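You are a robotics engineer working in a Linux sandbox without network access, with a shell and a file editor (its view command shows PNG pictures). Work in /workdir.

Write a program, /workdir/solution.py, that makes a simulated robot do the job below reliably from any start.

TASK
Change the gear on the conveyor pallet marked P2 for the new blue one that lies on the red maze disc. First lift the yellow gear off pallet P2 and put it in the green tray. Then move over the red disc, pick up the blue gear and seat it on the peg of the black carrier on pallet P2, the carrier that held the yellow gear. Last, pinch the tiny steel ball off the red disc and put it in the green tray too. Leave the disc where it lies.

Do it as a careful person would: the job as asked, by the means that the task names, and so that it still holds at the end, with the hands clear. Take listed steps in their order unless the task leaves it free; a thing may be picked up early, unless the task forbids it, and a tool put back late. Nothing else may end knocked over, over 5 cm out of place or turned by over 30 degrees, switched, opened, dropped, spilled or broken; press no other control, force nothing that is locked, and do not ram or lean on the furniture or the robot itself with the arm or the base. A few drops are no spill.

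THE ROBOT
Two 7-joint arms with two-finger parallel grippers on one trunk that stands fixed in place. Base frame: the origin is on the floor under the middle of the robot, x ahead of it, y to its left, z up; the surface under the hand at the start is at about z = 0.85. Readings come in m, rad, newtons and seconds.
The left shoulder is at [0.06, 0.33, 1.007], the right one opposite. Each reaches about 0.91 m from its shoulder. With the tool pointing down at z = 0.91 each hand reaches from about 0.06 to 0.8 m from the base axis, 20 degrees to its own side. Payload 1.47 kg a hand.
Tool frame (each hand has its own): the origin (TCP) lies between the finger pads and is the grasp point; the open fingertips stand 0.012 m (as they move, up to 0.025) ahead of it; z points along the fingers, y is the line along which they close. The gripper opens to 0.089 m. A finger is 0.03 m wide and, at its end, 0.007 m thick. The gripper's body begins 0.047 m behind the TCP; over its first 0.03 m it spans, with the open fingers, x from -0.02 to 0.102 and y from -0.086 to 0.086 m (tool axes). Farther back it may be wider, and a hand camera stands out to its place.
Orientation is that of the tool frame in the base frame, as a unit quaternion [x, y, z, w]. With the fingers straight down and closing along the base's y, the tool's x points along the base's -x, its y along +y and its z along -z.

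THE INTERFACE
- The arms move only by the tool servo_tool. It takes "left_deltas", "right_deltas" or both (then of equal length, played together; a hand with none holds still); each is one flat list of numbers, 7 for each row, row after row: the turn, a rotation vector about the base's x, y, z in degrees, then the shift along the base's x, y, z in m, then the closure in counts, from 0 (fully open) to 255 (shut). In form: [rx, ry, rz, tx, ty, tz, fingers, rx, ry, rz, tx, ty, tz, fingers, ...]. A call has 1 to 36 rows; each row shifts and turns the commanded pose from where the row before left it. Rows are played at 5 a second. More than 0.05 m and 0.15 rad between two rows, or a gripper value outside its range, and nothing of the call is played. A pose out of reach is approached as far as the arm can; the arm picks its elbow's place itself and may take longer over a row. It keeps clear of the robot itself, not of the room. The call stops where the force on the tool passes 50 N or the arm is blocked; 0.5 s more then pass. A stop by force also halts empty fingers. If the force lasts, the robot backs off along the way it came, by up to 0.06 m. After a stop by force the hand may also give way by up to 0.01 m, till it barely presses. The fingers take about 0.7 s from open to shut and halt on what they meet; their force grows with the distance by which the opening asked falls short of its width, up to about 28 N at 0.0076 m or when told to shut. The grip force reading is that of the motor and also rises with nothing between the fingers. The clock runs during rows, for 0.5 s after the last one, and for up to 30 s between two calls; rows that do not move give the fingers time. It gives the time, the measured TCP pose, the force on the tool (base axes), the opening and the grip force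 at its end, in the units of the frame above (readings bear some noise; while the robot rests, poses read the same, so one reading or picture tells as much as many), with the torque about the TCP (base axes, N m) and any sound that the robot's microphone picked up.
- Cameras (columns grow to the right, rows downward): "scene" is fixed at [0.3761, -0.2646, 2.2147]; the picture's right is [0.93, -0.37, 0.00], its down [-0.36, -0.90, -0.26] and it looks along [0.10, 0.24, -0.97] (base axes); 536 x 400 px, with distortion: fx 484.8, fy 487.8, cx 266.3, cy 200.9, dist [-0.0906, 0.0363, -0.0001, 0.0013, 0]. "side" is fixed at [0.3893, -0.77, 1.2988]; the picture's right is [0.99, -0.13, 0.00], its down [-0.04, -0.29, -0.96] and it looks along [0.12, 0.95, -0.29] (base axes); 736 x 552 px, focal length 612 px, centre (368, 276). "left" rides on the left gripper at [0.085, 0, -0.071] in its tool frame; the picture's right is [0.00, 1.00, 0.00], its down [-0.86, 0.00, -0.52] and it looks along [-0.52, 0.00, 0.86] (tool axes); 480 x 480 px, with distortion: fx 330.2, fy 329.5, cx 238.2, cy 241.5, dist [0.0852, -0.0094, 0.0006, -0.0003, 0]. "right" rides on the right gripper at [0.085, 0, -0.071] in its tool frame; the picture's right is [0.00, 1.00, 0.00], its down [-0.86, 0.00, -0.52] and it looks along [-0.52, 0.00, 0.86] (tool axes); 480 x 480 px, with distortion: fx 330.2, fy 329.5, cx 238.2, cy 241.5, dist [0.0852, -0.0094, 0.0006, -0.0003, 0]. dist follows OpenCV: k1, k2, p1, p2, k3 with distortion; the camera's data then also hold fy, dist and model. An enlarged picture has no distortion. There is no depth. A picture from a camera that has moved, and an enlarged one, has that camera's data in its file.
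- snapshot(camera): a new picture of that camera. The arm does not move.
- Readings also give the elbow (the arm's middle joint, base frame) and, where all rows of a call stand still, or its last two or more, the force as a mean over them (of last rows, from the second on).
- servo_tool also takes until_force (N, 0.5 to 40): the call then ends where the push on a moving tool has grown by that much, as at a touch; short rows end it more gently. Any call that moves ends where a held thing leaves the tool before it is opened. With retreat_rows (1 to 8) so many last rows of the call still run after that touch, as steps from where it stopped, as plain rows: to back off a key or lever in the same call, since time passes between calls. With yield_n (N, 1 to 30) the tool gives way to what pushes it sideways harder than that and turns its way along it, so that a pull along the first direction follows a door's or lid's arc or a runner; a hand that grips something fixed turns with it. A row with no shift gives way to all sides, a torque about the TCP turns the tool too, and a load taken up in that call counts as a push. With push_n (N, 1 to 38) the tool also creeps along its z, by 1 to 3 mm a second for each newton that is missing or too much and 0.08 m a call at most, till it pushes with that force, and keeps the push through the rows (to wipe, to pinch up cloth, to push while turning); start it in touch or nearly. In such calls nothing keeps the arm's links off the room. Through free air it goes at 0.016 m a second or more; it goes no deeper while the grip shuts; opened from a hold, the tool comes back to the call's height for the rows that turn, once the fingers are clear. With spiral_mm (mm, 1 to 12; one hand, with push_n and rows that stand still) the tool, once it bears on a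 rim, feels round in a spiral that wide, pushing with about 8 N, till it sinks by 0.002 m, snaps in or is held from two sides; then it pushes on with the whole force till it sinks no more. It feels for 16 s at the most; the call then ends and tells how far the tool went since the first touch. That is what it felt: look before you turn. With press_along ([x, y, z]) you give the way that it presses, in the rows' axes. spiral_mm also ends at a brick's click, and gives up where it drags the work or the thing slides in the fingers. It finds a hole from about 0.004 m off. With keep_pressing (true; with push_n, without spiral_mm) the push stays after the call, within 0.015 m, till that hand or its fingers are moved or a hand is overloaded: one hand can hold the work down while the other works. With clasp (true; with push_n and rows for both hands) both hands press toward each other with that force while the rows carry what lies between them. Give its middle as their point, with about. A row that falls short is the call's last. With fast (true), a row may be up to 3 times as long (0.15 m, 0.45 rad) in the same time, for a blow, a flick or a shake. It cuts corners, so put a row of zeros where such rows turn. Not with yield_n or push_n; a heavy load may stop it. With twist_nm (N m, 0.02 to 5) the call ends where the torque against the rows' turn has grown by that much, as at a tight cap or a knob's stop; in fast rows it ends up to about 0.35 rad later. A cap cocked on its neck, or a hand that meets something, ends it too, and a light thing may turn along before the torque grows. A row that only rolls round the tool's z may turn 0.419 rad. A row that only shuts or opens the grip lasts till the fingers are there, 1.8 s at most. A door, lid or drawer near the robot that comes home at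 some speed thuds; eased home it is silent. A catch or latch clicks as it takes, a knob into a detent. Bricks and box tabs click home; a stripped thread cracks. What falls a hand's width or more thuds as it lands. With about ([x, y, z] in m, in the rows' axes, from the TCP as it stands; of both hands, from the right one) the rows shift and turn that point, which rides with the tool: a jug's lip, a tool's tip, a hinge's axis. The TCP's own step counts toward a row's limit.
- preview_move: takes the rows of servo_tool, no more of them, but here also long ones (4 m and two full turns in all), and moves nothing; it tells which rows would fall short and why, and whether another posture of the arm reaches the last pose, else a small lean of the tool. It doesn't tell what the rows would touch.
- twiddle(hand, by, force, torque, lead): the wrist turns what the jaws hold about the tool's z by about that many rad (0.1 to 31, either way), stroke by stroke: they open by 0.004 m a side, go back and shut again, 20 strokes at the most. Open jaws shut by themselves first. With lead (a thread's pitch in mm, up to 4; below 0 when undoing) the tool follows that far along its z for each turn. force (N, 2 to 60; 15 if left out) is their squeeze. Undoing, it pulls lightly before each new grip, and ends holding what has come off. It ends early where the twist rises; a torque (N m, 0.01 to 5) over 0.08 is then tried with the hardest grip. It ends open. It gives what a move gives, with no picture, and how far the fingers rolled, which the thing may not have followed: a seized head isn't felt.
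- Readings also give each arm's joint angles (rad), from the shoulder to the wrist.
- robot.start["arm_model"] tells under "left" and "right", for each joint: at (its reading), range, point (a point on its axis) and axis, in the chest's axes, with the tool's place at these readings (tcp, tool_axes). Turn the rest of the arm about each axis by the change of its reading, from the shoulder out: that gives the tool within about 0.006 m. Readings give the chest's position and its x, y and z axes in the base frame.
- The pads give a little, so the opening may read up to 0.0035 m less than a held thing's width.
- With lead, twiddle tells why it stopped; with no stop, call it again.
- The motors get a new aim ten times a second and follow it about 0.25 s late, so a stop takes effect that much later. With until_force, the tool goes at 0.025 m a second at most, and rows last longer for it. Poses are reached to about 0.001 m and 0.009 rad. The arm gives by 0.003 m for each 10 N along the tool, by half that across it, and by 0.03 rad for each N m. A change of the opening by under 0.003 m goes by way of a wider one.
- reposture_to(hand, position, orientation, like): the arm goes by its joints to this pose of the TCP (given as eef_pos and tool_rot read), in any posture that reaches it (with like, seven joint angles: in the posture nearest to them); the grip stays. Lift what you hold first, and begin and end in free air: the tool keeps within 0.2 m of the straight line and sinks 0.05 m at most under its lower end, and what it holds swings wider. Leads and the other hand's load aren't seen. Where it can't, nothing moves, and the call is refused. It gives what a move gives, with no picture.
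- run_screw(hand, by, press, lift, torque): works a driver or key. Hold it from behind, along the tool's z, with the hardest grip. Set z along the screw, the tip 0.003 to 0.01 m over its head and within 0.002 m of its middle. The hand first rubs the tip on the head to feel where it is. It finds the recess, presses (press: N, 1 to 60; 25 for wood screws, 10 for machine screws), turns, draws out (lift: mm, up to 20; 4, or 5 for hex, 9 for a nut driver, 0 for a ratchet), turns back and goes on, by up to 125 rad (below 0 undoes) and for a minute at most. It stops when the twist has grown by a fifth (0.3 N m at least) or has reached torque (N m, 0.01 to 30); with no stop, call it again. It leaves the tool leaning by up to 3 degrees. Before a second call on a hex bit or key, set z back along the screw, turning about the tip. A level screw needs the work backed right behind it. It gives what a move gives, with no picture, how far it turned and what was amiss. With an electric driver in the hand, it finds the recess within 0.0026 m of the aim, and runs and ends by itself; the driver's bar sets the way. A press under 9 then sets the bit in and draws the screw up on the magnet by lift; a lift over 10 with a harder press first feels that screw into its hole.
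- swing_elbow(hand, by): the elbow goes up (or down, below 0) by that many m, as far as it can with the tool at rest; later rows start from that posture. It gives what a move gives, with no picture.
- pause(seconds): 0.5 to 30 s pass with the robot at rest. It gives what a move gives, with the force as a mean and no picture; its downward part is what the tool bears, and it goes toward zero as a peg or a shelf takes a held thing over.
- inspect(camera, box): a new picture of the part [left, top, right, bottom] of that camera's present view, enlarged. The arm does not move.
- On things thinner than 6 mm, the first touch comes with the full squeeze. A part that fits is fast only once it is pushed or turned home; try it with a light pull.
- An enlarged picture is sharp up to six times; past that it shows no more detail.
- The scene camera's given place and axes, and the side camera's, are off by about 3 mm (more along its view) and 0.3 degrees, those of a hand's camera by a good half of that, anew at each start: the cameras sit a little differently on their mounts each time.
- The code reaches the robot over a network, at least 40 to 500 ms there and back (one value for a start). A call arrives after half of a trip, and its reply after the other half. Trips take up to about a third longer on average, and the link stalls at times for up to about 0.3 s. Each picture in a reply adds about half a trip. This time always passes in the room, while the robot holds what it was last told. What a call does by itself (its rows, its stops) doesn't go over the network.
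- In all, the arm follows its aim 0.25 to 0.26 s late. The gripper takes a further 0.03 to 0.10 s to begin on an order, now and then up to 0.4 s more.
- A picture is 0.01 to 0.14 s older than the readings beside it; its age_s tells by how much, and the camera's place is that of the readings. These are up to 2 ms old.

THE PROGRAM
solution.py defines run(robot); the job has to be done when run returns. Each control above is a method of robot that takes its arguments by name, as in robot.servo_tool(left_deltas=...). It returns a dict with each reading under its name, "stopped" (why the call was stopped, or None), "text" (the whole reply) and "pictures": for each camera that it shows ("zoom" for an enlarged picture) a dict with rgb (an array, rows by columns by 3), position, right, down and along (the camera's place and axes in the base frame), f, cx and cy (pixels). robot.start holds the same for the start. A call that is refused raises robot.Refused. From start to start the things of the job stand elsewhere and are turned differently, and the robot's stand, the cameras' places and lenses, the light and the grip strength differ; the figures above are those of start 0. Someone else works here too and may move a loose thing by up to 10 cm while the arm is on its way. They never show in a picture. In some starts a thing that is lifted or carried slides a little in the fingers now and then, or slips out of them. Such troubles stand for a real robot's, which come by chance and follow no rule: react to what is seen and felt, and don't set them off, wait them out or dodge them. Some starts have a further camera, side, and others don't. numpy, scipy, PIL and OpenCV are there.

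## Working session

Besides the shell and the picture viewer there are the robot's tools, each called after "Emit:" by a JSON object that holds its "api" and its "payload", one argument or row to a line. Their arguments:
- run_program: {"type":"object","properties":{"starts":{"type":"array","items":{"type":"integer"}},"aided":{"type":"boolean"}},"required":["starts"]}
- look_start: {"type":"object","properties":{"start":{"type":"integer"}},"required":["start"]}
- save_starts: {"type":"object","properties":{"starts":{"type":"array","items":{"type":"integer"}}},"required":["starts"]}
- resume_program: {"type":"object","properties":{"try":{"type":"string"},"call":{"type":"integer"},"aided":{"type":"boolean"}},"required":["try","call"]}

Start 0 reads:
time_s: 0.0
left_eef_pos: [0.36, 0.154, 1.2528]
left_tool_rot: [0.0, 1.0, 0.0, 0.0]
left_force: [-1.0, 0.4, 0.3]
left_moment: [-0.01, -0.02, -0.03]
left_gripper_width: 0.0888
left_grasp_force: 0.1
left_joint angles: [1.045, -0.269, -0.379, 1.445, -0.106, 1.946, -2.501]
left_elbow: [0.064, 0.3651, 1.3014]
right_eef_pos: [0.3482, -0.1793, 1.164]
right_tool_rot: [0.0, 1.0, 0.0, 0.0]
right_force: [0.7, -0.4, 0.6]
right_moment: [-0.01, -0.01, 0.0]
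right_gripper_width: 0.0891
right_grasp_force: 0.0
right_joint angles: [1.145, -0.525, -0.435, 1.899, -0.215, 1.723, -2.412]
right_elbow: [0.0349, -0.4375, 1.2827]
chest position: [-0.0001, 0.0001, 1.0071]
chest axes: [[1.0, -0.0002, 0.0], [0.0002, 1.0, 0.0], [0.0, 0.0, 1.0]]
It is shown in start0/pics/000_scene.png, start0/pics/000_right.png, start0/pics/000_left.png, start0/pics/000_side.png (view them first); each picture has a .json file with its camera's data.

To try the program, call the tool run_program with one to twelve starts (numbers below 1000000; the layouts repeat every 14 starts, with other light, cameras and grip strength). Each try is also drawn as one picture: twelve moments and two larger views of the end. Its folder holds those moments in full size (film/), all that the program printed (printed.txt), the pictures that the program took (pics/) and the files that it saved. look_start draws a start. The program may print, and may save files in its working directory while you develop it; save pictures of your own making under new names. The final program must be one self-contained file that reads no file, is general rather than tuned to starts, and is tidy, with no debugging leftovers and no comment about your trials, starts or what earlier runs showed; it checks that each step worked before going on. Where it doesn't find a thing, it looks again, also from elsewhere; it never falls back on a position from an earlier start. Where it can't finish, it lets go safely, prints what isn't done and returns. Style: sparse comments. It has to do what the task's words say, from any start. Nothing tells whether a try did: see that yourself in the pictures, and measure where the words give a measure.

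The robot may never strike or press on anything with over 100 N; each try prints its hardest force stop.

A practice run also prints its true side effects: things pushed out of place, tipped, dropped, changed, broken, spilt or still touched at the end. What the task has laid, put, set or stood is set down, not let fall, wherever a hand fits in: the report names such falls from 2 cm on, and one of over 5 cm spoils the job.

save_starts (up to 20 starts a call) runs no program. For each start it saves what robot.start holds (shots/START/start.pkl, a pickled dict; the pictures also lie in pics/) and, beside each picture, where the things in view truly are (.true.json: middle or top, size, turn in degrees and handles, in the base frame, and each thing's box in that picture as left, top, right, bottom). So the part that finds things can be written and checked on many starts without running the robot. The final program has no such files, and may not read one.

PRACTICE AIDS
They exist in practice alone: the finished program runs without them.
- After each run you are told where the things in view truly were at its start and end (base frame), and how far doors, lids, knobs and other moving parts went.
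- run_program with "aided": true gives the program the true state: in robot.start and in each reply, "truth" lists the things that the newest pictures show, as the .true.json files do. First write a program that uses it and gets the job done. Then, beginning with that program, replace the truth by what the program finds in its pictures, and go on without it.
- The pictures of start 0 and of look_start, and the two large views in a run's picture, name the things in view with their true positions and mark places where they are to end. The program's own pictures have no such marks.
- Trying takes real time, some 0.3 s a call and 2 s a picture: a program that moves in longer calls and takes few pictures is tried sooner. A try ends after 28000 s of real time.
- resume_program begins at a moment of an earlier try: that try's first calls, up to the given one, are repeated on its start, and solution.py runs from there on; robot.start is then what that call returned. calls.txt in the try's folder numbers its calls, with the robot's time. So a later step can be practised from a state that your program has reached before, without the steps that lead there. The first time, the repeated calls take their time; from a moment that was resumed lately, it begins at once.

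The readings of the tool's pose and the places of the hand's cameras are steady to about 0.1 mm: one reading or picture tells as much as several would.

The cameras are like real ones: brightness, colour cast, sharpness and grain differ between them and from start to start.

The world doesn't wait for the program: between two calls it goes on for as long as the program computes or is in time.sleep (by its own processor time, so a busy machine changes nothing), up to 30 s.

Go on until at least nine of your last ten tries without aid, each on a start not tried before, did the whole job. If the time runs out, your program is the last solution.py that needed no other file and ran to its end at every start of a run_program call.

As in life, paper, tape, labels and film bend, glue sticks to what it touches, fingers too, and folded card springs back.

```bash
cd /workdir; ls -laR . | head -50; cat start0/pics/*.json; nproc; python3 --version
```

```text
.:
total 16
drwxr-xr-x  4 agent agent 4096 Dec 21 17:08 .
drwxr-xr-x 22 root  root  4096 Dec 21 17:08 ..
drwxr-xr-x  2 agent agent 4096 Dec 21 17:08 pics
drwxr-xr-x  3 agent agent 4096 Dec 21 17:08 start0

./pics:
total 8
drwxr-xr-x 2 agent agent 4096 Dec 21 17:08 .
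drwxr-xr-x 4 agent agent 4096 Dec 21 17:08 ..

./start0:
total 12
drwxr-xr-x 3 agent agent 4096 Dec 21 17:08 .
drwxr-xr-x 4 agent agent 4096 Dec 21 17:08 ..
drwxr-xr-x 2 agent agent 4096 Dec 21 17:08 pics

./start0/pics:
total 1504
drwxr-xr-x 2 agent agent   4096 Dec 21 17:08 .
drwxr-xr-x 3 agent agent   4096 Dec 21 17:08 ..
-rw-r--r-- 1 agent agent    275 Jan  1  1970 000_left.json
-rw-r--r-- 1 agent agent 314128 Jan  1  1970 000_left.png
-rw-r--r-- 1 agent agent    277 Jan  1  1970 000_right.json
-rw-r--r-- 1 agent agent 306544 Jan  1  1970 000_right.png
-rw-r--r-- 1 agent agent    276 Jan  1  1970 000_scene.json
-rw-r--r-- 1 agent agent 333646 Jan  1  1970 000_scene.png
-rw-r--r-- 1 agent agent    194 Jan  1  1970 000_side.json
-rw-r--r-- 1 agent agent 555101 Jan  1  1970 000_side.png
{"position": [0.2766, 0.1546, 1.3232], "right": [0.0015, 1.0, -0.001], "down": [0.8559, -0.0008, 0.5171], "along": [0.5171, -0.0016, -0.8559], "f": 330.2, "cx": 238.2, "cy": 241.5, "fy": 329.5, "dist": [0.0852, -0.0094, 0.0006, -0.0003, 0], "model": "radial", "age_s": 0.051}{"position": [0.2634, -0.1787, 1.2351], "right": [0.0019, 1.0, -0.0007], "down": [0.8561, -0.0012, 0.5169], "along": [0.5169, -0.0016, -0.8561], "f": 330.2, "cx": 238.2, "cy": 241.5, "fy": 329.5, "dist": [0.0852, -0.0094, 0.0006, -0.0003, 0], "model": "radial", "age_s": 0.038}{"position": [0.3761, -0.2646, 2.2147], "right": [0.9274, -0.374, 0.0], "down": [-0.3614, -0.896, -0.2581], "along": [0.0966, 0.2394, -0.9661], "f": 484.8, "cx": 266.3, "cy": 200.9, "fy": 487.8, "dist": [-0.0906, 0.0363, -0.0001, 0.0013, 0], "model": "radial", "age_s": 0.032}{"position": [0.3893, -0.77, 1.2988], "right": [0.9921, -0.1256, 0.0], "down": [-0.0369, -0.2917, -0.9558], "along": [0.12, 0.9482, -0.294], "f": 612.3, "cx": 368.0, "cy": 276.0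, "age_s": 0.032}2
Python 3.13.15
```

View /workdir/start0/pics/000_scene.png

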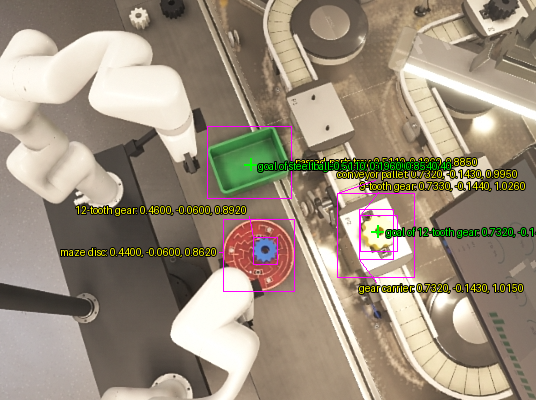

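View /workdir/start0/pics/000_right.png

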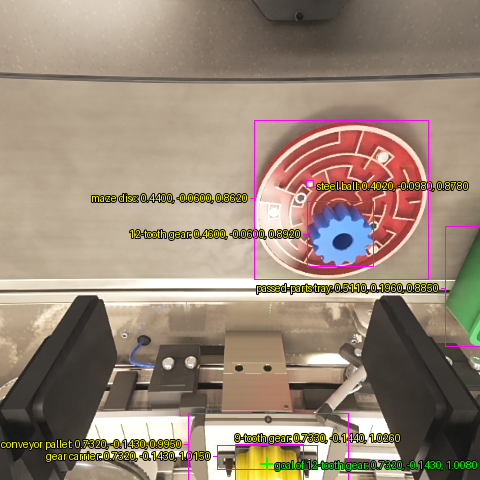

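View /workdir/start0/pics/000_left.png

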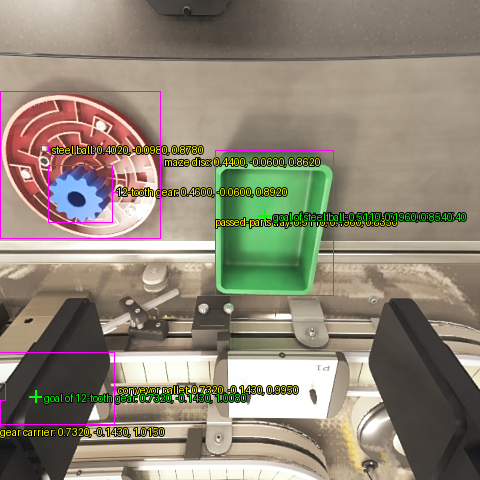

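View /workdir/start0/pics/000_side.png

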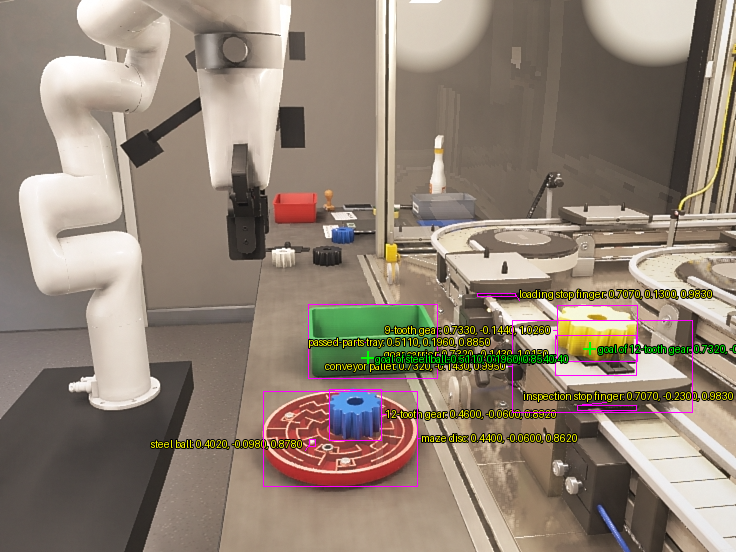

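Emit:
{"api": "save_starts", "payload": {
  "starts": [0,1,2,3,4,5,6,7,8,9,10,11,12,13]
}}

```text
shots/0: start.pkl, pics/000_scene.true.json, pics/000_right.true.json, pics/000_left.true.json, pics/000_side.true.json
shots/1: start.pkl, pics/000_scene.true.json, pics/000_right.true.json, pics/000_left.true.json, pics/000_side.true.json
shots/2: start.pkl, pics/000_scene.true.json, pics/000_right.true.json, pics/000_left.true.json, pics/000_side.true.json
shots/3: start.pkl, pics/000_scene.true.json, pics/000_right.true.json, pics/000_left.true.json, pics/000_side.true.json
shots/4: start.pkl, pics/000_scene.true.json, pics/000_right.true.json, pics/000_left.true.json, pics/000_side.true.json
shots/5: start.pkl, pics/000_scene.true.json, pics/000_right.true.json, pics/000_left.true.json, pics/000_side.true.json
shots/6: start.pkl, pics/000_scene.true.json, pics/000_right.true.json, pics/000_left.true.json, pics/000_side.true.json
shots/7: start.pkl, pics/000_scene.true.json, pics/000_right.true.json, pics/000_left.true.json, pics/000_side.true.json
shots/8: start.pkl, pics/000_scene.true.json, pics/000_right.true.json, pics/000_left.true.json, pics/000_side.true.json
shots/9: start.pkl, pics/000_scene.true.json, pics/000_right.true.json, pics/000_left.true.json, pics/000_side.true.json
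shots/10: start.pkl, pics/000_scene.true.json, pics/000_right.true.json, pics/000_left.true.json, pics/000_side.true.json
shots/11: start.pkl, pics/000_scene.true.json, pics/000_right.true.json, pics/000_left.true.json, pics/000_side.true.json
shots/12: start.pkl, pics/000_scene.true.json, pics/000_right.true.json, pics/000_left.true.json, pics/000_side.true.json
shots/13: start.pkl, pics/000_scene.true.json, pics/000_right.true.json, pics/000_left.true.json, pics/000_side.true.json
```

```bash
cd /workdir; ls -R shots/0; for f in shots/0/pics/*.true.json; do echo $f; cat $f; echo; done; python3 -c "
import pickle
d=pickle.load(open('shots/0/start.pkl','rb'))
for k,v in d.items():
    if k=='pictures':
        for c,p in v.items(): print(c,{a:(b.shape if hasattr(b,'shape') and a=='rgb' else b) for a,b in p.items()})
    else: print(k,repr(v))
"
```

```text
shots/0:
pics
start.pkl

shots/0/pics:
000_left.json
000_left.png
000_left.true.json
000_right.json
000_right.png
000_right.true.json
000_scene.json
000_scene.png
000_scene.true.json
000_side.json
000_side.png
000_side.true.json
shots/0/pics/000_left.true.json
{"time_s": 0.0, "things": [{"name": "9-tooth gear", "centre": [0.733, -0.144, 1.026], "size": [0.083, 0.084, 0.037], "yaw": -73.0, "tilt": 0, "foot_top_z": [1.008, 1.045]}, {"name": "good tray", "top": [0.511, 0.196, 0.854], "size": [0.192, 0.132], "yaw": 179.0}, {"name": "12-tooth gear", "centre": [0.46, -0.06, 0.892], "size": [0.068, 0.068, 0.037], "yaw": -90.0, "tilt": 0, "foot_top_z": [0.874, 0.911], "box": [48, 165, 112, 222]}, {"name": "carrier", "top": [0.732, -0.143, 1.008], "size": [0.08, 0.06], "yaw": -90.0}, {"name": "steel ball", "centre": [0.402, -0.098, 0.878], "size": [0.008, 0.008, 0.008], "yaw": -125.0, "tilt": 0, "foot_top_z": [0.874, 0.882],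 "box": [41, 145, 48, 151]}, {"name": "maze disc", "centre": [0.44, -0.06, 0.862], "size": [0.2, 0.2, 0.024], "yaw": -90.0, "tilt": 0, "foot_top_z": [0.85, 0.874], "box": [0, 91, 160, 238]}, {"name": "inspection stop finger", "centre": [0.707, -0.23, 0.983], "moves": "slides", "axis": [-1.0, 0.0, 0.0], "now": -0.0, "shut_open": [0.0, 0.042]}, {"name": "passed-parts tray", "centre": [0.511, 0.196, 0.885], "size": [0.2, 0.14, 0.07], "yaw": 179.0, "tilt": 0, "foot_top_z": [0.85, 0.92], "box": [215, 150, 333, 295]}, {"name": "gear carrier", "centre": [0.732, -0.143, 1.015], "size": [0.126, 0.06, 0.025], "yaw": -90.0, "tilt": 0, "foot_top_z": [1.003, 1.028], "box": [-8, 383, 5, 400]}, {"name": "conveyor pallet", "centre": [0.732, -0.143, 0.995], "size": [0.202, 0.135, 0.058], "yaw": -90.0, "tilt": 0, "foot_top_z": [0.966, 1.024], "box": [-9, 352, 114, 424]}, {"name": "loading stop finger", "centre": [0.707, 0.13, 0.983], "moves": "slides", "axis": [-1.0, 0.0, 0.0], "now": -0.0, "shut_open": [0.0, 0.042]}]}
shots/0/pics/000_right.true.json
{"time_s": 0.0, "things": [{"name": "9-tooth gear", "centre": [0.733, -0.144, 1.026], "size": [0.083, 0.084, 0.037], "yaw": -73.0, "tilt": 0, "foot_top_z": [1.008, 1.045], "box": [235, 444, 303, 485]}, {"name": "good tray", "top": [0.511, 0.196, 0.854], "size": [0.192, 0.132], "yaw": 179.0}, {"name": "12-tooth gear", "centre": [0.46, -0.06, 0.892], "size": [0.068, 0.068, 0.037], "yaw": -90.0, "tilt": 0, "foot_top_z": [0.874, 0.911], "box": [307, 201, 373, 266]}, {"name": "carrier", "top": [0.732, -0.143, 1.008], "size": [0.08, 0.06], "yaw": -90.0}, {"name": "steel ball", "centre": [0.402, -0.098, 0.878], "size": [0.008, 0.008, 0.008], "yaw": -125.0, "tilt": 0, "foot_top_z": [0.874, 0.882], "box": [306, 180, 313, 187]}, {"name": "maze disc",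 "centre": [0.44, -0.06, 0.862], "size": [0.2, 0.2, 0.024], "yaw": -90.0, "tilt": 0, "foot_top_z": [0.85, 0.874], "box": [254, 120, 428, 279]}, {"name": "inspection stop finger", "centre": [0.707, -0.23, 0.983], "moves": "slides", "axis": [-1.0, 0.0, 0.0], "now": -0.0, "shut_open": [0.0, 0.042]}, {"name": "passed-parts tray", "centre": [0.511, 0.196, 0.885], "size": [0.2, 0.14, 0.07], "yaw": 179.0, "tilt": 0, "foot_top_z": [0.85, 0.92], "box": [445, 226, 482, 346]}, {"name": "gear carrier", "centre": [0.732, -0.143, 1.015], "size": [0.126, 0.06, 0.025], "yaw": -90.0, "tilt": 0, "foot_top_z": [1.003, 1.028], "box": [217, 445, 317, 469]}, {"name": "conveyor pallet", "centre": [0.732, -0.143, 0.995], "size": [0.202, 0.135, 0.058], "yaw": -90.0, "tilt": 0, "foot_top_z": [0.966, 1.024], "box": [188, 413, 348, 486]}, {"name": "loading stop finger", "centre": [0.707, 0.13, 0.983], "moves": "slides", "axis": [-1.0, 0.0, 0.0], "now": -0.0, "shut_open": [0.0, 0.042]}]}
shots/0/pics/000_scene.true.json
{"time_s": 0.0, "things": [{"name": "9-tooth gear", "centre": [0.733, -0.144, 1.026], "size": [0.083, 0.084, 0.037], "yaw": -73.0, "tilt": 0, "foot_top_z": [1.008, 1.045], "box": [360, 215, 397, 251]}, {"name": "good tray", "top": [0.511, 0.196, 0.854], "size": [0.192, 0.132], "yaw": 179.0}, {"name": "12-tooth gear", "centre": [0.46, -0.06, 0.892], "size": [0.068, 0.068, 0.037], "yaw": -90.0, "tilt": 0, "foot_top_z": [0.874, 0.911], "box": [253, 237, 277, 264]}, {"name": "carrier", "top": [0.732, -0.143, 1.008], "size": [0.08, 0.06], "yaw": -90.0}, {"name": "steel ball", "centre": [0.402, -0.098, 0.878], "size": [0.008, 0.008, 0.008], "yaw": -125.0, "tilt": 0, "foot_top_z": [0.874, 0.882]}, {"name": "maze disc", "centre": [0.44, -0.06, 0.862], "size": [0.2, 0.2, 0.024], "yaw": -90.0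, "tilt": 0, "foot_top_z": [0.85, 0.874], "box": [223, 219, 294, 291]}, {"name": "inspection stop finger", "centre": [0.707, -0.23, 0.983], "moves": "slides", "axis": [-1.0, 0.0, 0.0], "now": -0.0, "shut_open": [0.0, 0.042]}, {"name": "passed-parts tray", "centre": [0.511, 0.196, 0.885], "size": [0.2, 0.14, 0.07], "yaw": 179.0, "tilt": 0, "foot_top_z": [0.85, 0.92], "box": [207, 126, 291, 198]}, {"name": "gear carrier", "centre": [0.732, -0.143, 1.015], "size": [0.126, 0.06, 0.025], "yaw": -90.0, "tilt": 0, "foot_top_z": [1.003, 1.028], "box": [359, 209, 393, 259]}, {"name": "conveyor pallet", "centre": [0.732, -0.143, 0.995], "size": [0.202, 0.135, 0.058], "yaw": -90.0, "tilt": 0, "foot_top_z": [0.966, 1.024], "box": [337, 193, 414, 277]}, {"name": "loading stop finger", "centre": [0.707, 0.13, 0.983], "moves": "slides", "axis": [-1.0, 0.0, 0.0], "now": -0.0, "shut_open": [0.0, 0.042]}]}
shots/0/pics/000_side.true.json
{"time_s": 0.0, "things": [{"name": "9-tooth gear", "centre": [0.733, -0.144, 1.026], "size": [0.083, 0.084, 0.037], "yaw": -73.0, "tilt": 0, "foot_top_z": [1.008, 1.045], "box": [557, 305, 637, 361]}, {"name": "good tray", "top": [0.511, 0.196, 0.854], "size": [0.192, 0.132], "yaw": 179.0}, {"name": "12-tooth gear", "centre": [0.46, -0.06, 0.892], "size": [0.068, 0.068, 0.037], "yaw": -90.0, "tilt": 0, "foot_top_z": [0.874, 0.911], "box": [329, 389, 381, 440]}, {"name": "carrier", "top": [0.732, -0.143, 1.008], "size": [0.08, 0.06], "yaw": -90.0}, {"name": "steel ball", "centre": [0.402, -0.098, 0.878], "size": [0.008, 0.008, 0.008], "yaw": -125.0, "tilt": 0, "foot_top_z": [0.874, 0.882], "box": [309, 439, 315, 446]}, {"name": "maze disc", "centre": [0.44, -0.06, 0.862], "size": [0.2, 0.2, 0.024], "yaw": -90.0, "tilt": 0, "foot_top_z": [0.85, 0.874], "box":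 [263, 391, 417, 486]}, {"name": "inspection stop finger", "centre": [0.707, -0.23, 0.983], "moves": "slides", "axis": [-1.0, 0.0, 0.0], "now": -0.0, "shut_open": [0.0, 0.042], "box": [577, 405, 636, 410]}, {"name": "passed-parts tray", "centre": [0.511, 0.196, 0.885], "size": [0.2, 0.14, 0.07], "yaw": 179.0, "tilt": 0, "foot_top_z": [0.85, 0.92], "box": [308, 304, 437, 378]}, {"name": "gear carrier", "centre": [0.732, -0.143, 1.015], "size": [0.126, 0.06, 0.025], "yaw": -90.0, "tilt": 0, "foot_top_z": [1.003, 1.028], "box": [555, 335, 636, 375]}, {"name": "conveyor pallet", "centre": [0.732, -0.143, 0.995], "size": [0.202, 0.135, 0.058], "yaw": -90.0, "tilt": 0, "foot_top_z": [0.966, 1.024], "box": [512, 320, 692, 412]}, {"name": "loading stop finger", "centre": [0.707, 0.13, 0.983], "moves": "slides", "axis": [-1.0, 0.0, 0.0], "now": -0.0, "shut_open": [0.0, 0.042], "box": [477, 293, 515, 296]}]}
stopped None
text 'time_s: 0.0\nleft_eef_pos: [0.36, 0.154, 1.2528]\nleft_tool_rot: [0.0, 1.0, 0.0, 0.0]\nleft_force: [-1.0, 0.4, 0.3]\nleft_moment: [-0.01, -0.02, -0.03]\nleft_gripper_width: 0.0888\nleft_grasp_force: 0.1\nleft_joint angles: [1.045, -0.269, -0.379, 1.445, -0.106, 1.946, -2.501]\nleft_elbow: [0.064, 0.3651, 1.3014]\nright_eef_pos: [0.3482, -0.1793, 1.164]\nright_tool_rot: [0.0, 1.0, 0.0, 0.0]\nright_force: [0.7, -0.4, 0.6]\nright_moment: [-0.01, -0.01, 0.0]\nright_gripper_width: 0.0891\nright_grasp_force: 0.0\nright_joint angles: [1.145, -0.525, -0.435, 1.899, -0.215, 1.723, -2.412]\nright_elbow: [0.0349, -0.4375, 1.2827]\nchest position: [-0.0001, 0.0001, 1.0071]\nchest axes: [[1.0, -0.0002, 0.0], [0.0002, 1.0, 0.0], [0.0, 0.0, 1.0]]'
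time_s 0.0
left_eef_pos [0.36, 0.154, 1.2528]
left_tool_rot [0.0, 1.0, 0.0, 0.0]
left_force [-1.0, 0.4, 0.3]
left_moment [-0.01, -0.02, -0.03]
left_gripper_width 0.0888
left_grasp_force 0.1
left_joint angles [1.045, -0.269, -0.379, 1.445, -0.106, 1.946, -2.501]
left_elbow [0.064, 0.3651, 1.3014]
right_eef_pos [0.3482, -0.1793, 1.164]
right_tool_rot [0.0, 1.0, 0.0, 0.0]
right_force [0.7, -0.4, 0.6]
right_moment [-0.01, -0.01, 0.0]
right_gripper_width 0.0891
right_grasp_force 0.0
right_joint angles [1.145, -0.525, -0.435, 1.899, -0.215, 1.723, -2.412]
right_elbow [0.0349, -0.4375, 1.2827]
chest position [-0.0001, 0.0001, 1.0071]
chest axes [[1.0, -0.0002, 0.0], [0.0002, 1.0, 0.0], [0.0, 0.0, 1.0]]
scene {'position': array([ 0.3761, -0.2646,  2.2147]), 'right': array([ 0.9274, -0.374 ,  0.    ]), 'down': array([-0.3614, -0.896 , -0.2581]), 'along': array([ 0.0966,  0.2394, -0.9661]), 'f': 484.8, 'cx': 266.3, 'cy': 200.9, 'fy': 487.8, 'dist': array([-0.0906,  0.0363, -0.0001,  0.0013,  0.    ]), 'model': 'radial', 'age_s': 0.032, 'rgb': (400, 536, 3)}
right {'position': array([ 0.2634, -0.1787,  1.2351]), 'right': array([ 1.9e-03,  1.0e+00, -7.0e-04]), 'down': array([ 0.8561, -0.0012,  0.5169]), 'along': array([ 0.5169, -0.0016, -0.8561]), 'f': 330.2, 'cx': 238.2, 'cy': 241.5, 'fy': 329.5, 'dist': array([ 0.0852, -0.0094,  0.0006, -0.0003,  0.    ]), 'model': 'radial', 'age_s': 0.038, 'rgb': (480, 480, 3)}
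left {'position': array([0.2766, 0.1546, 1.3232]), 'right': array([ 0.0015,  1.    , -0.001 ]), 'down': array([ 8.559e-01, -8.000e-04,  5.171e-01]), 'along': array([ 0.5171, -0.0016, -0.8559]), 'f': 330.2, 'cx': 238.2, 'cy': 241.5, 'fy': 329.5, 'dist': array([ 0.0852, -0.0094,  0.0006, -0.0003,  0.    ]), 'model': 'radial', 'age_s': 0.051, 'rgb': (480, 480, 3)}
side {'position': array([ 0.3893, -0.77  ,  1.2988]), 'right': array([ 0.9921, -0.1256,  0.    ]), 'down': array([-0.0369, -0.2917, -0.9558]), 'along': array([ 0.12  ,  0.9482, -0.294 ]), 'f': 612.3, 'cx': 368.0, 'cy': 276.0, 'age_s': 0.032, 'rgb': (552, 736, 3)}
arm_model {'left': {'at': [1.0458, -0.26965, -0.37874, 1.44513, -0.10594, 1.94569, -2.50123], 'range': [[-3.05433, 3.05433], [-2.02458, 2.05949], [-3.05433, 3.05433], [-0.05236, 3.15905], [-3.05433, 3.05433], [-1.65806, 3.10669], [-3.05433, 3.05433]], 'point': [[0.06, 0.33, 0.0], [0.06, 0.33, 0.0], [0.0209, 0.3975, 0.2824], [0.0612, 0.3666, 0.2954], [0.299, 0.1996, 0.4926], [0.299, 0.1996, 0.4926], [0.36, 0.1541, 0.3956]], 'axis': [[0.0, 0.0, -1.0], [0.8653, 0.5013, 0.0], [0.1335, -0.2305, -0.9639], [0.6253, 0.7741, -0.0985], [-0.7461, 0.5561, -0.3663], [0.5976, 0.8018, 0.0], [0.0, 0.0001, 1.0]], 'slides': [False, False, False, False, False, False, False], 'tcp': [0.36, 0.1541, 0.2458], 'tool_axes': [[-1.0, 0.0002, 0.0], [0.0002, 1.0, -0.0001], [0.0, -0.0001, -1.0]]}, 'right': {'at': [1.14424, -0.52482, -0.43511, 1.89962, -0.21537, 1.72194, -2.41239], 'range': [[-3.05433, 3.05433], [-2.02458, 2.05949], [-3.05433, 3.05433], [-0.05236, 3.15905], [-3.05433, 3.05433], [-1.65806, 3.10669], [-3.05433, 3.05433]], 'point': [[0.06, -0.33, 0.0], [0.06, -0.33, 0.0], [-0.0007, -0.4637, 0.2536], [0.0364, -0.4353, 0.2774], [0.2915, -0.2297, 0.4038], [0.2915, -0.2297, 0.4038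], [0.3482, -0.1791, 0.3068]], 'axis': [[0.0, 0.0, 1.0], [-0.9104, 0.4137, 0.0], [-0.2073, -0.4562, 0.8654], [-0.6747, 0.7073, 0.2112], [0.7374, 0.6584, 0.1506], [-0.666, 0.7459, -0.0001], [0.0001, 0.0, -1.0]], 'slides': [False, False, False, False, False, False, False], 'tcp': [0.3483, -0.1791, 0.157], 'tool_axes': [[-1.0, 0.0003, -0.0001], [0.0003, 1.0, 0.0], [0.0001, 0.0, -1.0]]}}
```

```bash
cd /workdir; cat > summ.py <<'E'
import json,pickle,glob,sys,os
import numpy as np
ss=[int(a) for a in sys.argv[1:]] or range(14)
for s in ss:
    d=pickle.load(open(f'shots/{s}/start.pkl','rb'))
    T={}
    for f in glob.glob(f'shots/{s}/pics/*.true.json'):
        for t in json.load(open(f))['things']: T[t['name']]=t
    print('==',s,list(d['pictures']),'L',d['left_eef_pos'],d['left_tool_rot'],'R',d['right_eef_pos'],d['right_tool_rot'],d['chest position'], 'scene',d['pictures']['scene']['position'], d['pictures']['side']['position'] if 'side' in d['pictures'] else None)
    for n,t in T.items():
        if 'finger' in n or n=='good tray': continue
        print('   ',n,t.get('centre',t.get('top')),t.get('size'),t.get('yaw'),t.get('tilt'),t.get('foot_top_z'))
E
python3 summ.py
python3 -c "
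from PIL import Image
import os
for cam,n in (('scene',4),('right',4),('left',4),('side',4)):
    ims=[Image.open(f'shots/{s}/pics/000_{cam}.png') for s in range(14) if os.path.exists(f'shots/{s}/pics/000_{cam}.png')]
    print(cam,[i.size for i in ims])
    w=max(i.size[0] for i in ims);h=max(i.size[1] for i in ims)
    M=Image.new('RGB',(w*n,h*((len(ims)+n-1)//n)))
    for k,i in enumerate(ims): M.paste(i,((k%n)*w,(k//n)*h))
    M.save(f'pics/m_{cam}.png')
"
```

```text
== 0 ['scene', 'right', 'left', 'side'] L [0.36, 0.154, 1.2528] [0.0, 1.0, 0.0, 0.0] R [0.3482, -0.1793, 1.164] [0.0, 1.0, 0.0, 0.0] [-0.0001, 0.0001, 1.0071] scene [ 0.3761 -0.2646  2.2147] [ 0.3893 -0.77    1.2988]
    9-tooth gear [0.733, -0.144, 1.026] [0.083, 0.084, 0.037] -73.0 0 [1.008, 1.045]
    12-tooth gear [0.46, -0.06, 0.892] [0.068, 0.068, 0.037] -90.0 0 [0.874, 0.911]
    carrier [0.732, -0.143, 1.008] [0.08, 0.06] -90.0 None None
    steel ball [0.402, -0.098, 0.878] [0.008, 0.008, 0.008] -125.0 0 [0.874, 0.882]
    maze disc [0.44, -0.06, 0.862] [0.2, 0.2, 0.024] -90.0 0 [0.85, 0.874]
    passed-parts tray [0.511, 0.196, 0.885] [0.2, 0.14, 0.07] 179.0 0 [0.85, 0.92]
    gear carrier [0.732, -0.143, 1.015] [0.126, 0.06, 0.025] -90.0 0 [1.003, 1.028]
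    conveyor pallet [0.732, -0.143, 0.995] [0.202, 0.135, 0.058] -90.0 0 [0.966, 1.024]
== 1 ['scene', 'right', 'left', 'side'] L [0.3709, 0.1258, 1.2047] [0.0, 1.0, 0.0, 0.0] R [0.3338, -0.2047, 1.171] [0.0, 1.0, 0.0, 0.0] [0.0, -0.0002, 1.007] scene [ 0.4272 -0.353   2.2199] [ 0.4999 -0.817   1.3313]
    9-tooth gear [0.733, -0.194, 1.026] [0.083, 0.084, 0.037] -73.0 0 [1.008, 1.045]
    12-tooth gear [0.46, -0.11, 0.892] [0.068, 0.068, 0.037] -90.0 0 [0.874, 0.911]
    carrier [0.732, -0.193, 1.008] [0.08, 0.06] -90.0 None None
    steel ball [0.38, -0.087, 0.878] [0.008, 0.008, 0.008] 42.0 0 [0.874, 0.882]
    maze disc [0.44, -0.11, 0.862] [0.2, 0.2, 0.024] -90.0 0 [0.85, 0.874]
    passed-parts tray [0.536, 0.146, 0.885] [0.2, 0.14, 0.07] 18.0 0 [0.85, 0.92]
    conveyor pallet [0.732, -0.193, 0.995] [0.202, 0.135, 0.058] -90.0 0 [0.966, 1.024]
    gear carrier [0.732, -0.193, 1.015] [0.126, 0.06, 0.025] -90.0 0 [1.003, 1.028]
== 2 ['scene', 'right', 'left', 'side'] L [0.3379, 0.198, 1.2128] [0.0, 1.0, 0.0, 0.0] R [0.3621, -0.1491, 1.1874] [0.0, 1.0, 0.0, 0.0] [-0.0001, -0.0, 1.0069] scene [ 0.4706 -0.2659  1.8424] [1.1459 0.5012 1.3912]
    9-tooth gear [0.733, -0.144, 1.026] [0.083, 0.084, 0.037] -73.0 0 [1.008, 1.045]
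    12-tooth gear [0.46, -0.06, 0.892] [0.068, 0.068, 0.037] -90.0 0 [0.874, 0.911]
    carrier [0.732, -0.143, 1.008] [0.08, 0.06] -90.0 None None
    steel ball [0.447, -0.115, 0.878] [0.008, 0.008, 0.008] -112.0 0 [0.874, 0.882]
    maze disc [0.44, -0.06, 0.862] [0.2, 0.2, 0.024] -90.0 0 [0.85, 0.874]
    passed-parts tray [0.486, 0.235, 0.885] [0.2, 0.14, 0.07] -30.0 0 [0.85, 0.92]
    gear carrier [0.732, -0.143, 1.015] [0.126, 0.06, 0.025] -90.0 0 [1.003, 1.028]
    conveyor pallet [0.732, -0.143, 0.995] [0.202, 0.135, 0.058] -90.0 0 [0.966, 1.024]
== 3 ['scene', 'right', 'left', 'side'] L [0.232, 0.2205, 1.2467] [0.0, 1.0, 0.0, 0.0] R [0.4191, -0.5073, 1.2006] [0.0, 1.0, 0.0, 0.0] [-0.0001, -0.0, 1.0069] scene [0.2686 0.2086 2.067 ] [1.3533 0.6059 1.3365]
    9-tooth gear [0.783, -0.094, 1.026] [0.083, 0.084, 0.037] -73.0 0 [1.008, 1.045]
    12-tooth gear [0.51, -0.01, 0.892] [0.068, 0.068, 0.037] -90.0 0 [0.874, 0.911]
    carrier [0.782, -0.093, 1.008] [0.08, 0.06] -90.0 None None
    start button [0.402, -0.557, 0.918] None None None None
    mode switch [0.478, -0.562, 0.924] None None None None
    stop button [0.402, -0.613, 0.918] None None None None
    loading stop switch [0.478, -0.628, 0.924] None None None None
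    jog button [0.402, -0.669, 0.918] None None None None
    inspection stop switch [0.478, -0.694, 0.924] None None None None
    check button [0.402, -0.725, 0.918] None None None None
    ring light switch [0.478, -0.76, 0.924] None None None None
    reset button [0.402, -0.781, 0.918] None None None None
    speed dial [0.562, -0.782, 0.924] None None None None
    emergency stop [0.425, -0.865, 0.946] None None None None
== 4 ['scene', 'right', 'left', 'side'] L [0.3179, 0.2287, 1.2009] [0.0, 1.0, 0.0, 0.0] R [0.4067, -0.5301, 1.2409] [0.0, 1.0, 0.0, 0.0] [0.0002, -0.0001, 1.007] scene [0.4038 0.4024 2.013 ] [0.59   0.9506 1.4524]
    9-tooth gear [0.733, -0.144, 1.026] [0.083, 0.084, 0.037] -73.0 0 [1.008, 1.045]
    12-tooth gear [0.46, -0.06, 0.892] [0.068, 0.068, 0.037] -90.0 0 [0.874, 0.911]
    carrier [0.732, -0.143, 1.008] [0.08, 0.06] -90.0 None None
    steel ball [0.382, -0.022, 0.878] [0.008, 0.008, 0.008] 20.0 0 [0.874, 0.882]
    mode switch [0.428, -0.612, 0.924] None None None None
    start button [0.352, -0.607, 0.918] None None None None
    loading stop switch [0.428, -0.678, 0.924] None None None None
    stop button [0.352, -0.663, 0.918] None None None None
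    jog button [0.352, -0.719, 0.918] None None None None
    inspection stop switch [0.428, -0.744, 0.924] None None None None
    check button [0.352, -0.775, 0.918] None None None None
    ring light switch [0.428, -0.81, 0.924] None None None None
    passed-parts tray [0.507, 0.442, 0.885] [0.2, 0.14, 0.07] 83.0 0 [0.85, 0.92]
    reset button [0.352, -0.831, 0.918] None None None None
== 5 ['scene', 'right', 'left', 'side'] L [0.3646, 0.143, 1.2309] [0.0, 1.0, 0.0, 0.0] R [0.3276, -0.6281, 1.1886] [0.0, 1.0, 0.0, 0.0] [-0.0001, 0.0, 1.0071] scene [ 0.4345 -0.262   2.0265] [0.8521 0.6419 1.3117]
    9-tooth gear [0.683, -0.194, 1.026] [0.083, 0.084, 0.037] -73.0 0 [1.008, 1.045]
    12-tooth gear [0.41, -0.11, 0.892] [0.068, 0.068, 0.037] -90.0 0 [0.874, 0.911]
    carrier [0.682, -0.193, 1.008] [0.08, 0.06] -90.0 None None
    mode switch [0.378, -0.662, 0.924] None None None None
    start button [0.302, -0.657, 0.918] None None None None
    stop button [0.302, -0.713, 0.918] None None None None
    loading stop switch [0.378, -0.728, 0.924] None None None None
    jog button [0.302, -0.769, 0.918] None None None None
    inspection stop switch [0.378, -0.794, 0.924] None None None None
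    check button [0.302, -0.825, 0.918] None None None None
    ring light switch [0.378, -0.86, 0.924] None None None None
    passed-parts tray [0.346, 0.171, 0.885] [0.2, 0.14, 0.07] -84.0 0 [0.85, 0.92]
    reset button [0.302, -0.881, 0.918] None None None None
    speed dial [0.462, -0.882, 0.924] None None None None
    conveyor pallet [0.683, 0.167, 0.995] [0.202, 0.135, 0.058] -90.0 0 [0.966, 1.024]
== 6 ['scene', 'right', 'left', 'side'] L [0.3469, 0.1814, 1.2] [0.0, 1.0, 0.0, 0.0] R [0.4626, -0.653, 1.1364] [0.0, 1.0, 0.0, 0.0] [-0.0001, 0.0002, 1.0072] scene [ 0.5048 -0.3328  2.0614] [0.1297 0.7263 1.4136]
    9-tooth gear [0.783, -0.144, 1.026] [0.083, 0.084, 0.037] -73.0 0 [1.008, 1.045]
    12-tooth gear [0.51, -0.06, 0.892] [0.068, 0.068, 0.037] -90.0 0 [0.874, 0.911]
    carrier [0.782, -0.143, 1.008] [0.08, 0.06] -90.0 None None
    steel ball [0.576, -0.074, 0.878] [0.008, 0.008, 0.008] 25.0 0 [0.874, 0.882]
    loading stop switch [0.478, -0.678, 0.924] None None None None
    mode switch [0.478, -0.612, 0.924] None None None None
    stop button [0.402, -0.663, 0.918] None None None None
    start button [0.402, -0.607, 0.918] None None None None
    inspection stop switch [0.478, -0.744, 0.924] None None None None
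    jog button [0.402, -0.719, 0.918] None None None None
    check button [0.402, -0.775, 0.918] None None None None
    ring light switch [0.478, -0.81, 0.924] None None None None
    reset button [0.402, -0.831, 0.918] None None None None
    speed dial [0.562, -0.832, 0.924] None None None None
    main switch [0.556, -0.92, 0.922] None None None None
== 7 ['scene', 'right', 'left', 'side'] L [0.3484, 0.1788, 1.1895] [0.0, 1.0, 0.0, 0.0] R [0.3687, -0.1316, 1.202] [0.001, 1.0, 0.0, 0.0] [0.0001, -0.0001, 1.0071] scene [0.3216 0.1033 2.3139] [0.1372 1.2293 1.5582]
    9-tooth gear [0.783, -0.144, 1.026] [0.083, 0.084, 0.037] -73.0 0 [1.008, 1.045]
    12-tooth gear [0.51, -0.06, 0.892] [0.068, 0.068, 0.037] -90.0 0 [0.874, 0.911]
    carrier [0.782, -0.143, 1.008] [0.08, 0.06] -90.0 None None
    steel ball [0.435, -0.102, 0.878] [0.008, 0.008, 0.008] 167.0 0 [0.874, 0.882]
    passed-parts tray [0.424, 0.345, 0.885] [0.2, 0.14, 0.07] 83.0 0 [0.85, 0.92]
    maze disc [0.49, -0.06, 0.862] [0.2, 0.2, 0.024] -90.0 0 [0.85, 0.874]
== 8 ['scene', 'right', 'left', 'side'] L [0.3746, 0.1143, 1.2271] [0.0, 1.0, 0.0, 0.0] R [0.3435, -0.6128, 1.197] [0.0, 1.0, 0.001, 0.0] [-0.0001, 0.0001, 1.0071] scene [ 0.0265 -0.4062  1.9863] [1.5122 0.1703 1.5766]
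    9-tooth gear [0.583, -0.194, 1.026] [0.083, 0.084, 0.037] -73.0 0 [1.008, 1.045]
    12-tooth gear [0.31, -0.11, 0.892] [0.068, 0.068, 0.037] -90.0 0 [0.874, 0.911]
    carrier [0.582, -0.193, 1.008] [0.08, 0.06] -90.0 None None
    mode switch [0.278, -0.662, 0.924] None None None None
    loading stop switch [0.278, -0.728, 0.924] None None None None
    start button [0.202, -0.657, 0.918] None None None None
    conveyor pallet [0.583, 0.167, 0.995] [0.202, 0.135, 0.058] -90.0 0 [0.966, 1.024]
    stop button [0.202, -0.713, 0.918] None None None None
    inspection stop switch [0.278, -0.794, 0.924] None None None None
    jog button [0.202, -0.769, 0.918] None None None None
    ring light switch [0.278, -0.86, 0.924] None None None None
    check button [0.202, -0.825, 0.918] None None None None
    passed-parts tray [0.249, 0.232, 0.885] [0.2, 0.14, 0.07] 143.0 0 [0.85, 0.92]
    reset button [0.202, -0.881, 0.918] None None None None
    gear carrier [0.582, -0.193, 1.015] [0.126, 0.06, 0.025] -90.0 0 [1.003, 1.028]
== 9 ['scene', 'right', 'left', 'side'] L [0.3081, 0.0885, 1.2599] [0.0, 1.0, 0.0, 0.0] R [0.346, -0.6103, 1.2101] [0.0, 1.0, 0.0, 0.0] [0.0, -0.0, 1.0069] scene [ 0.2619 -0.293   2.059 ] [1.0544 0.4477 1.4451]
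    9-tooth gear [0.583, -0.193, 1.026] [0.083, 0.084, 0.037] -73.0 0 [1.008, 1.045]
    12-tooth gear [0.31, -0.11, 0.892] [0.068, 0.068, 0.037] -90.0 0 [0.874, 0.911]
    carrier [0.582, -0.193, 1.008] [0.08, 0.06] -90.0 None None
    steel ball [0.26, -0.167, 0.878] [0.008, 0.008, 0.008] 130.0 0 [0.874, 0.882]
    mode switch [0.278, -0.662, 0.924] None None None None
    loading stop switch [0.278, -0.728, 0.924] None None None None
    start button [0.202, -0.657, 0.918] None None None None
    stop button [0.202, -0.713, 0.918] None None None None
    inspection stop switch [0.278, -0.794, 0.924] None None None None
    jog button [0.202, -0.769, 0.918] None None None None
    ring light switch [0.278, -0.86, 0.924] None None None None
    check button [0.202, -0.825, 0.918] None None None None
    conveyor pallet [0.582, 0.167, 0.995] [0.202, 0.135, 0.058] -90.0 0 [0.966, 1.024]
    speed dial [0.362, -0.882, 0.924] None None None None
    passed-parts tray [0.242, 0.245, 0.885] [0.2, 0.14, 0.07] 151.0 0 [0.85, 0.92]
== 10 ['scene', 'right', 'left', 'side'] L [0.3362, 0.2013, 1.2444] [0.0, 1.0, 0.0, 0.0] R [0.4058, -0.5321, 1.2066] [0.001, 1.0, 0.0, 0.0] [0.0003, -0.0002, 1.007] scene [ 0.4228 -0.2311  2.0666] [1.1777 0.7045 1.361 ]
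    9-tooth gear [0.733, -0.144, 1.026] [0.083, 0.084, 0.037] -73.0 0 [1.008, 1.045]
    12-tooth gear [0.46, -0.06, 0.892] [0.068, 0.068, 0.037] -90.0 0 [0.874, 0.911]
    carrier [0.732, -0.143, 1.008] [0.08, 0.06] -90.0 None None
    steel ball [0.427, 0.029, 0.878] [0.008, 0.008, 0.008] 71.0 0 [0.874, 0.882]
    mode switch [0.428, -0.612, 0.924] None None None None
    start button [0.352, -0.607, 0.918] None None None None
    loading stop switch [0.428, -0.678, 0.924] None None None None
    stop button [0.352, -0.663, 0.918] None None None None
    jog button [0.352, -0.719, 0.918] None None None None
    inspection stop switch [0.428, -0.744, 0.924] None None None None
    check button [0.352, -0.775, 0.918] None None None None
    ring light switch [0.428, -0.81, 0.924] None None None None
    reset button [0.352, -0.831, 0.918] None None None None
    speed dial [0.512, -0.832, 0.924] None None None None
== 11 ['scene', 'right', 'left', 'side'] L [0.3333, 0.2056, 1.1809] [0.0, 1.0, 0.0, 0.0] R [0.3838, -0.5653, 1.136] [0.0, 1.0, 0.0, 0.0] [0.0, 0.0, 1.0069] scene [ 0.2815 -0.2538  1.9963] [1.5081 0.5932 1.3977]
    9-tooth gear [0.733, -0.144, 1.026] [0.083, 0.084, 0.037] -73.0 0 [1.008, 1.045]
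    12-tooth gear [0.46, -0.06, 0.892] [0.068, 0.068, 0.037] -90.0 0 [0.874, 0.911]
    carrier [0.732, -0.143, 1.008] [0.08, 0.06] -90.0 None None
    steel ball [0.38, -0.003, 0.878] [0.008, 0.008, 0.008] -132.0 0 [0.874, 0.882]
    mode switch [0.428, -0.612, 0.924] None None None None
    start button [0.352, -0.607, 0.918] None None None None
    stop button [0.352, -0.663, 0.918] None None None None
    loading stop switch [0.428, -0.678, 0.924] None None None None
    jog button [0.352, -0.719, 0.918] None None None None
    inspection stop switch [0.428, -0.744, 0.924] None None None None
    check button [0.352, -0.775, 0.918] None None None None
    ring light switch [0.428, -0.81, 0.924] None None None None
    passed-parts tray [0.47, 0.267, 0.885] [0.2, 0.14, 0.07] -6.0 0 [0.85, 0.92]
    reset button [0.352, -0.831, 0.918] None None None None
    speed dial [0.512, -0.832, 0.924] None None None None
== 12 ['scene', 'right', 'left', 'side'] L [0.3402, 0.1934, 1.2558] [0.0, 1.0, 0.0, 0.0] R [0.4749, -0.6372, 1.1568] [0.0, 1.0, 0.0, 0.0] [0.0, 0.0001, 1.007] scene [ 0.3639 -0.2128  2.0828] [1.0914 0.5804 1.4332]
    9-tooth gear [0.683, -0.144, 1.026] [0.083, 0.084, 0.037] -73.0 0 [1.008, 1.045]
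    12-tooth gear [0.41, -0.06, 0.892] [0.068, 0.068, 0.037] -90.0 0 [0.874, 0.911]
    carrier [0.682, -0.143, 1.008] [0.08, 0.06] -90.0 None None
    steel ball [0.475, -0.086, 0.878] [0.008, 0.008, 0.008] -161.0 0 [0.874, 0.882]
    mode switch [0.378, -0.612, 0.924] None None None None
    loading stop switch [0.378, -0.678, 0.924] None None None None
    inspection stop switch [0.378, -0.744, 0.924] None None None None
    stop button [0.302, -0.663, 0.918] None None None None
    start button [0.302, -0.607, 0.918] None None None None
    speed dial [0.462, -0.832, 0.924] None None None None
    jog button [0.302, -0.719, 0.918] None None None None
    ring light switch [0.378, -0.81, 0.924] None None None None
    check button [0.302, -0.775, 0.918] None None None None
    reset button [0.302, -0.831, 0.918] None None None None
    main switch [0.456, -0.92, 0.922] None None None None
== 13 ['scene', 'right', 'left', 'side'] L [0.3492, 0.1769, 1.2591] [0.0, 1.0, 0.0, 0.0] R [0.4697, -0.644, 1.1784] [0.0, 1.0, 0.0, 0.0] [0.0, 0.0001, 1.0069] scene [ 0.357  -0.0661  2.0691] [1.1272 0.5233 1.3332]
    9-tooth gear [0.683, -0.144, 1.026] [0.083, 0.084, 0.037] -73.0 0 [1.008, 1.045]
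    12-tooth gear [0.41, -0.06, 0.892] [0.068, 0.068, 0.037] -90.0 0 [0.874, 0.911]
    carrier [0.682, -0.143, 1.008] [0.08, 0.06] -90.0 None None
    steel ball [0.339, -0.036, 0.878] [0.008, 0.008, 0.008] 39.0 0 [0.874, 0.882]
    mode switch [0.378, -0.612, 0.924] None None None None
    loading stop switch [0.378, -0.678, 0.924] None None None None
    inspection stop switch [0.378, -0.744, 0.924] None None None None
    stop button [0.302, -0.663, 0.918] None None None None
    start button [0.302, -0.607, 0.918] None None None None
    speed dial [0.462, -0.832, 0.924] None None None None
    ring light switch [0.378, -0.81, 0.924] None None None None
    jog button [0.302, -0.719, 0.918] None None None None
    check button [0.302, -0.775, 0.918] None None None None
    reset button [0.302, -0.831, 0.918] None None None None
    main switch [0.456, -0.92, 0.922] None None None None
scene [(536, 400), (536, 400), (536, 400), (536, 400), (536, 400), (536, 400), (536, 400), (536, 400), (536, 400), (536, 400), (536, 400), (536, 400), (536, 400), (536, 400)]
right [(480, 480), (480, 480), (480, 480), (480, 480), (480, 480), (480, 480), (480, 480), (480, 480), (480, 480), (480, 480), (480, 480), (480, 480), (480, 480), (480, 480)]
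left [(480, 480), (480, 480), (480, 480), (480, 480), (480, 480), (480, 480), (480, 480), (480, 480), (480, 480), (480, 480), (480, 480), (480, 480), (480, 480), (480, 480)]
side [(736, 552), (736, 552), (736, 552), (736, 552), (736, 552), (736, 552), (736, 552), (736, 552), (736, 552), (736, 552), (736, 552), (736, 552), (736, 552), (736, 552)]
```

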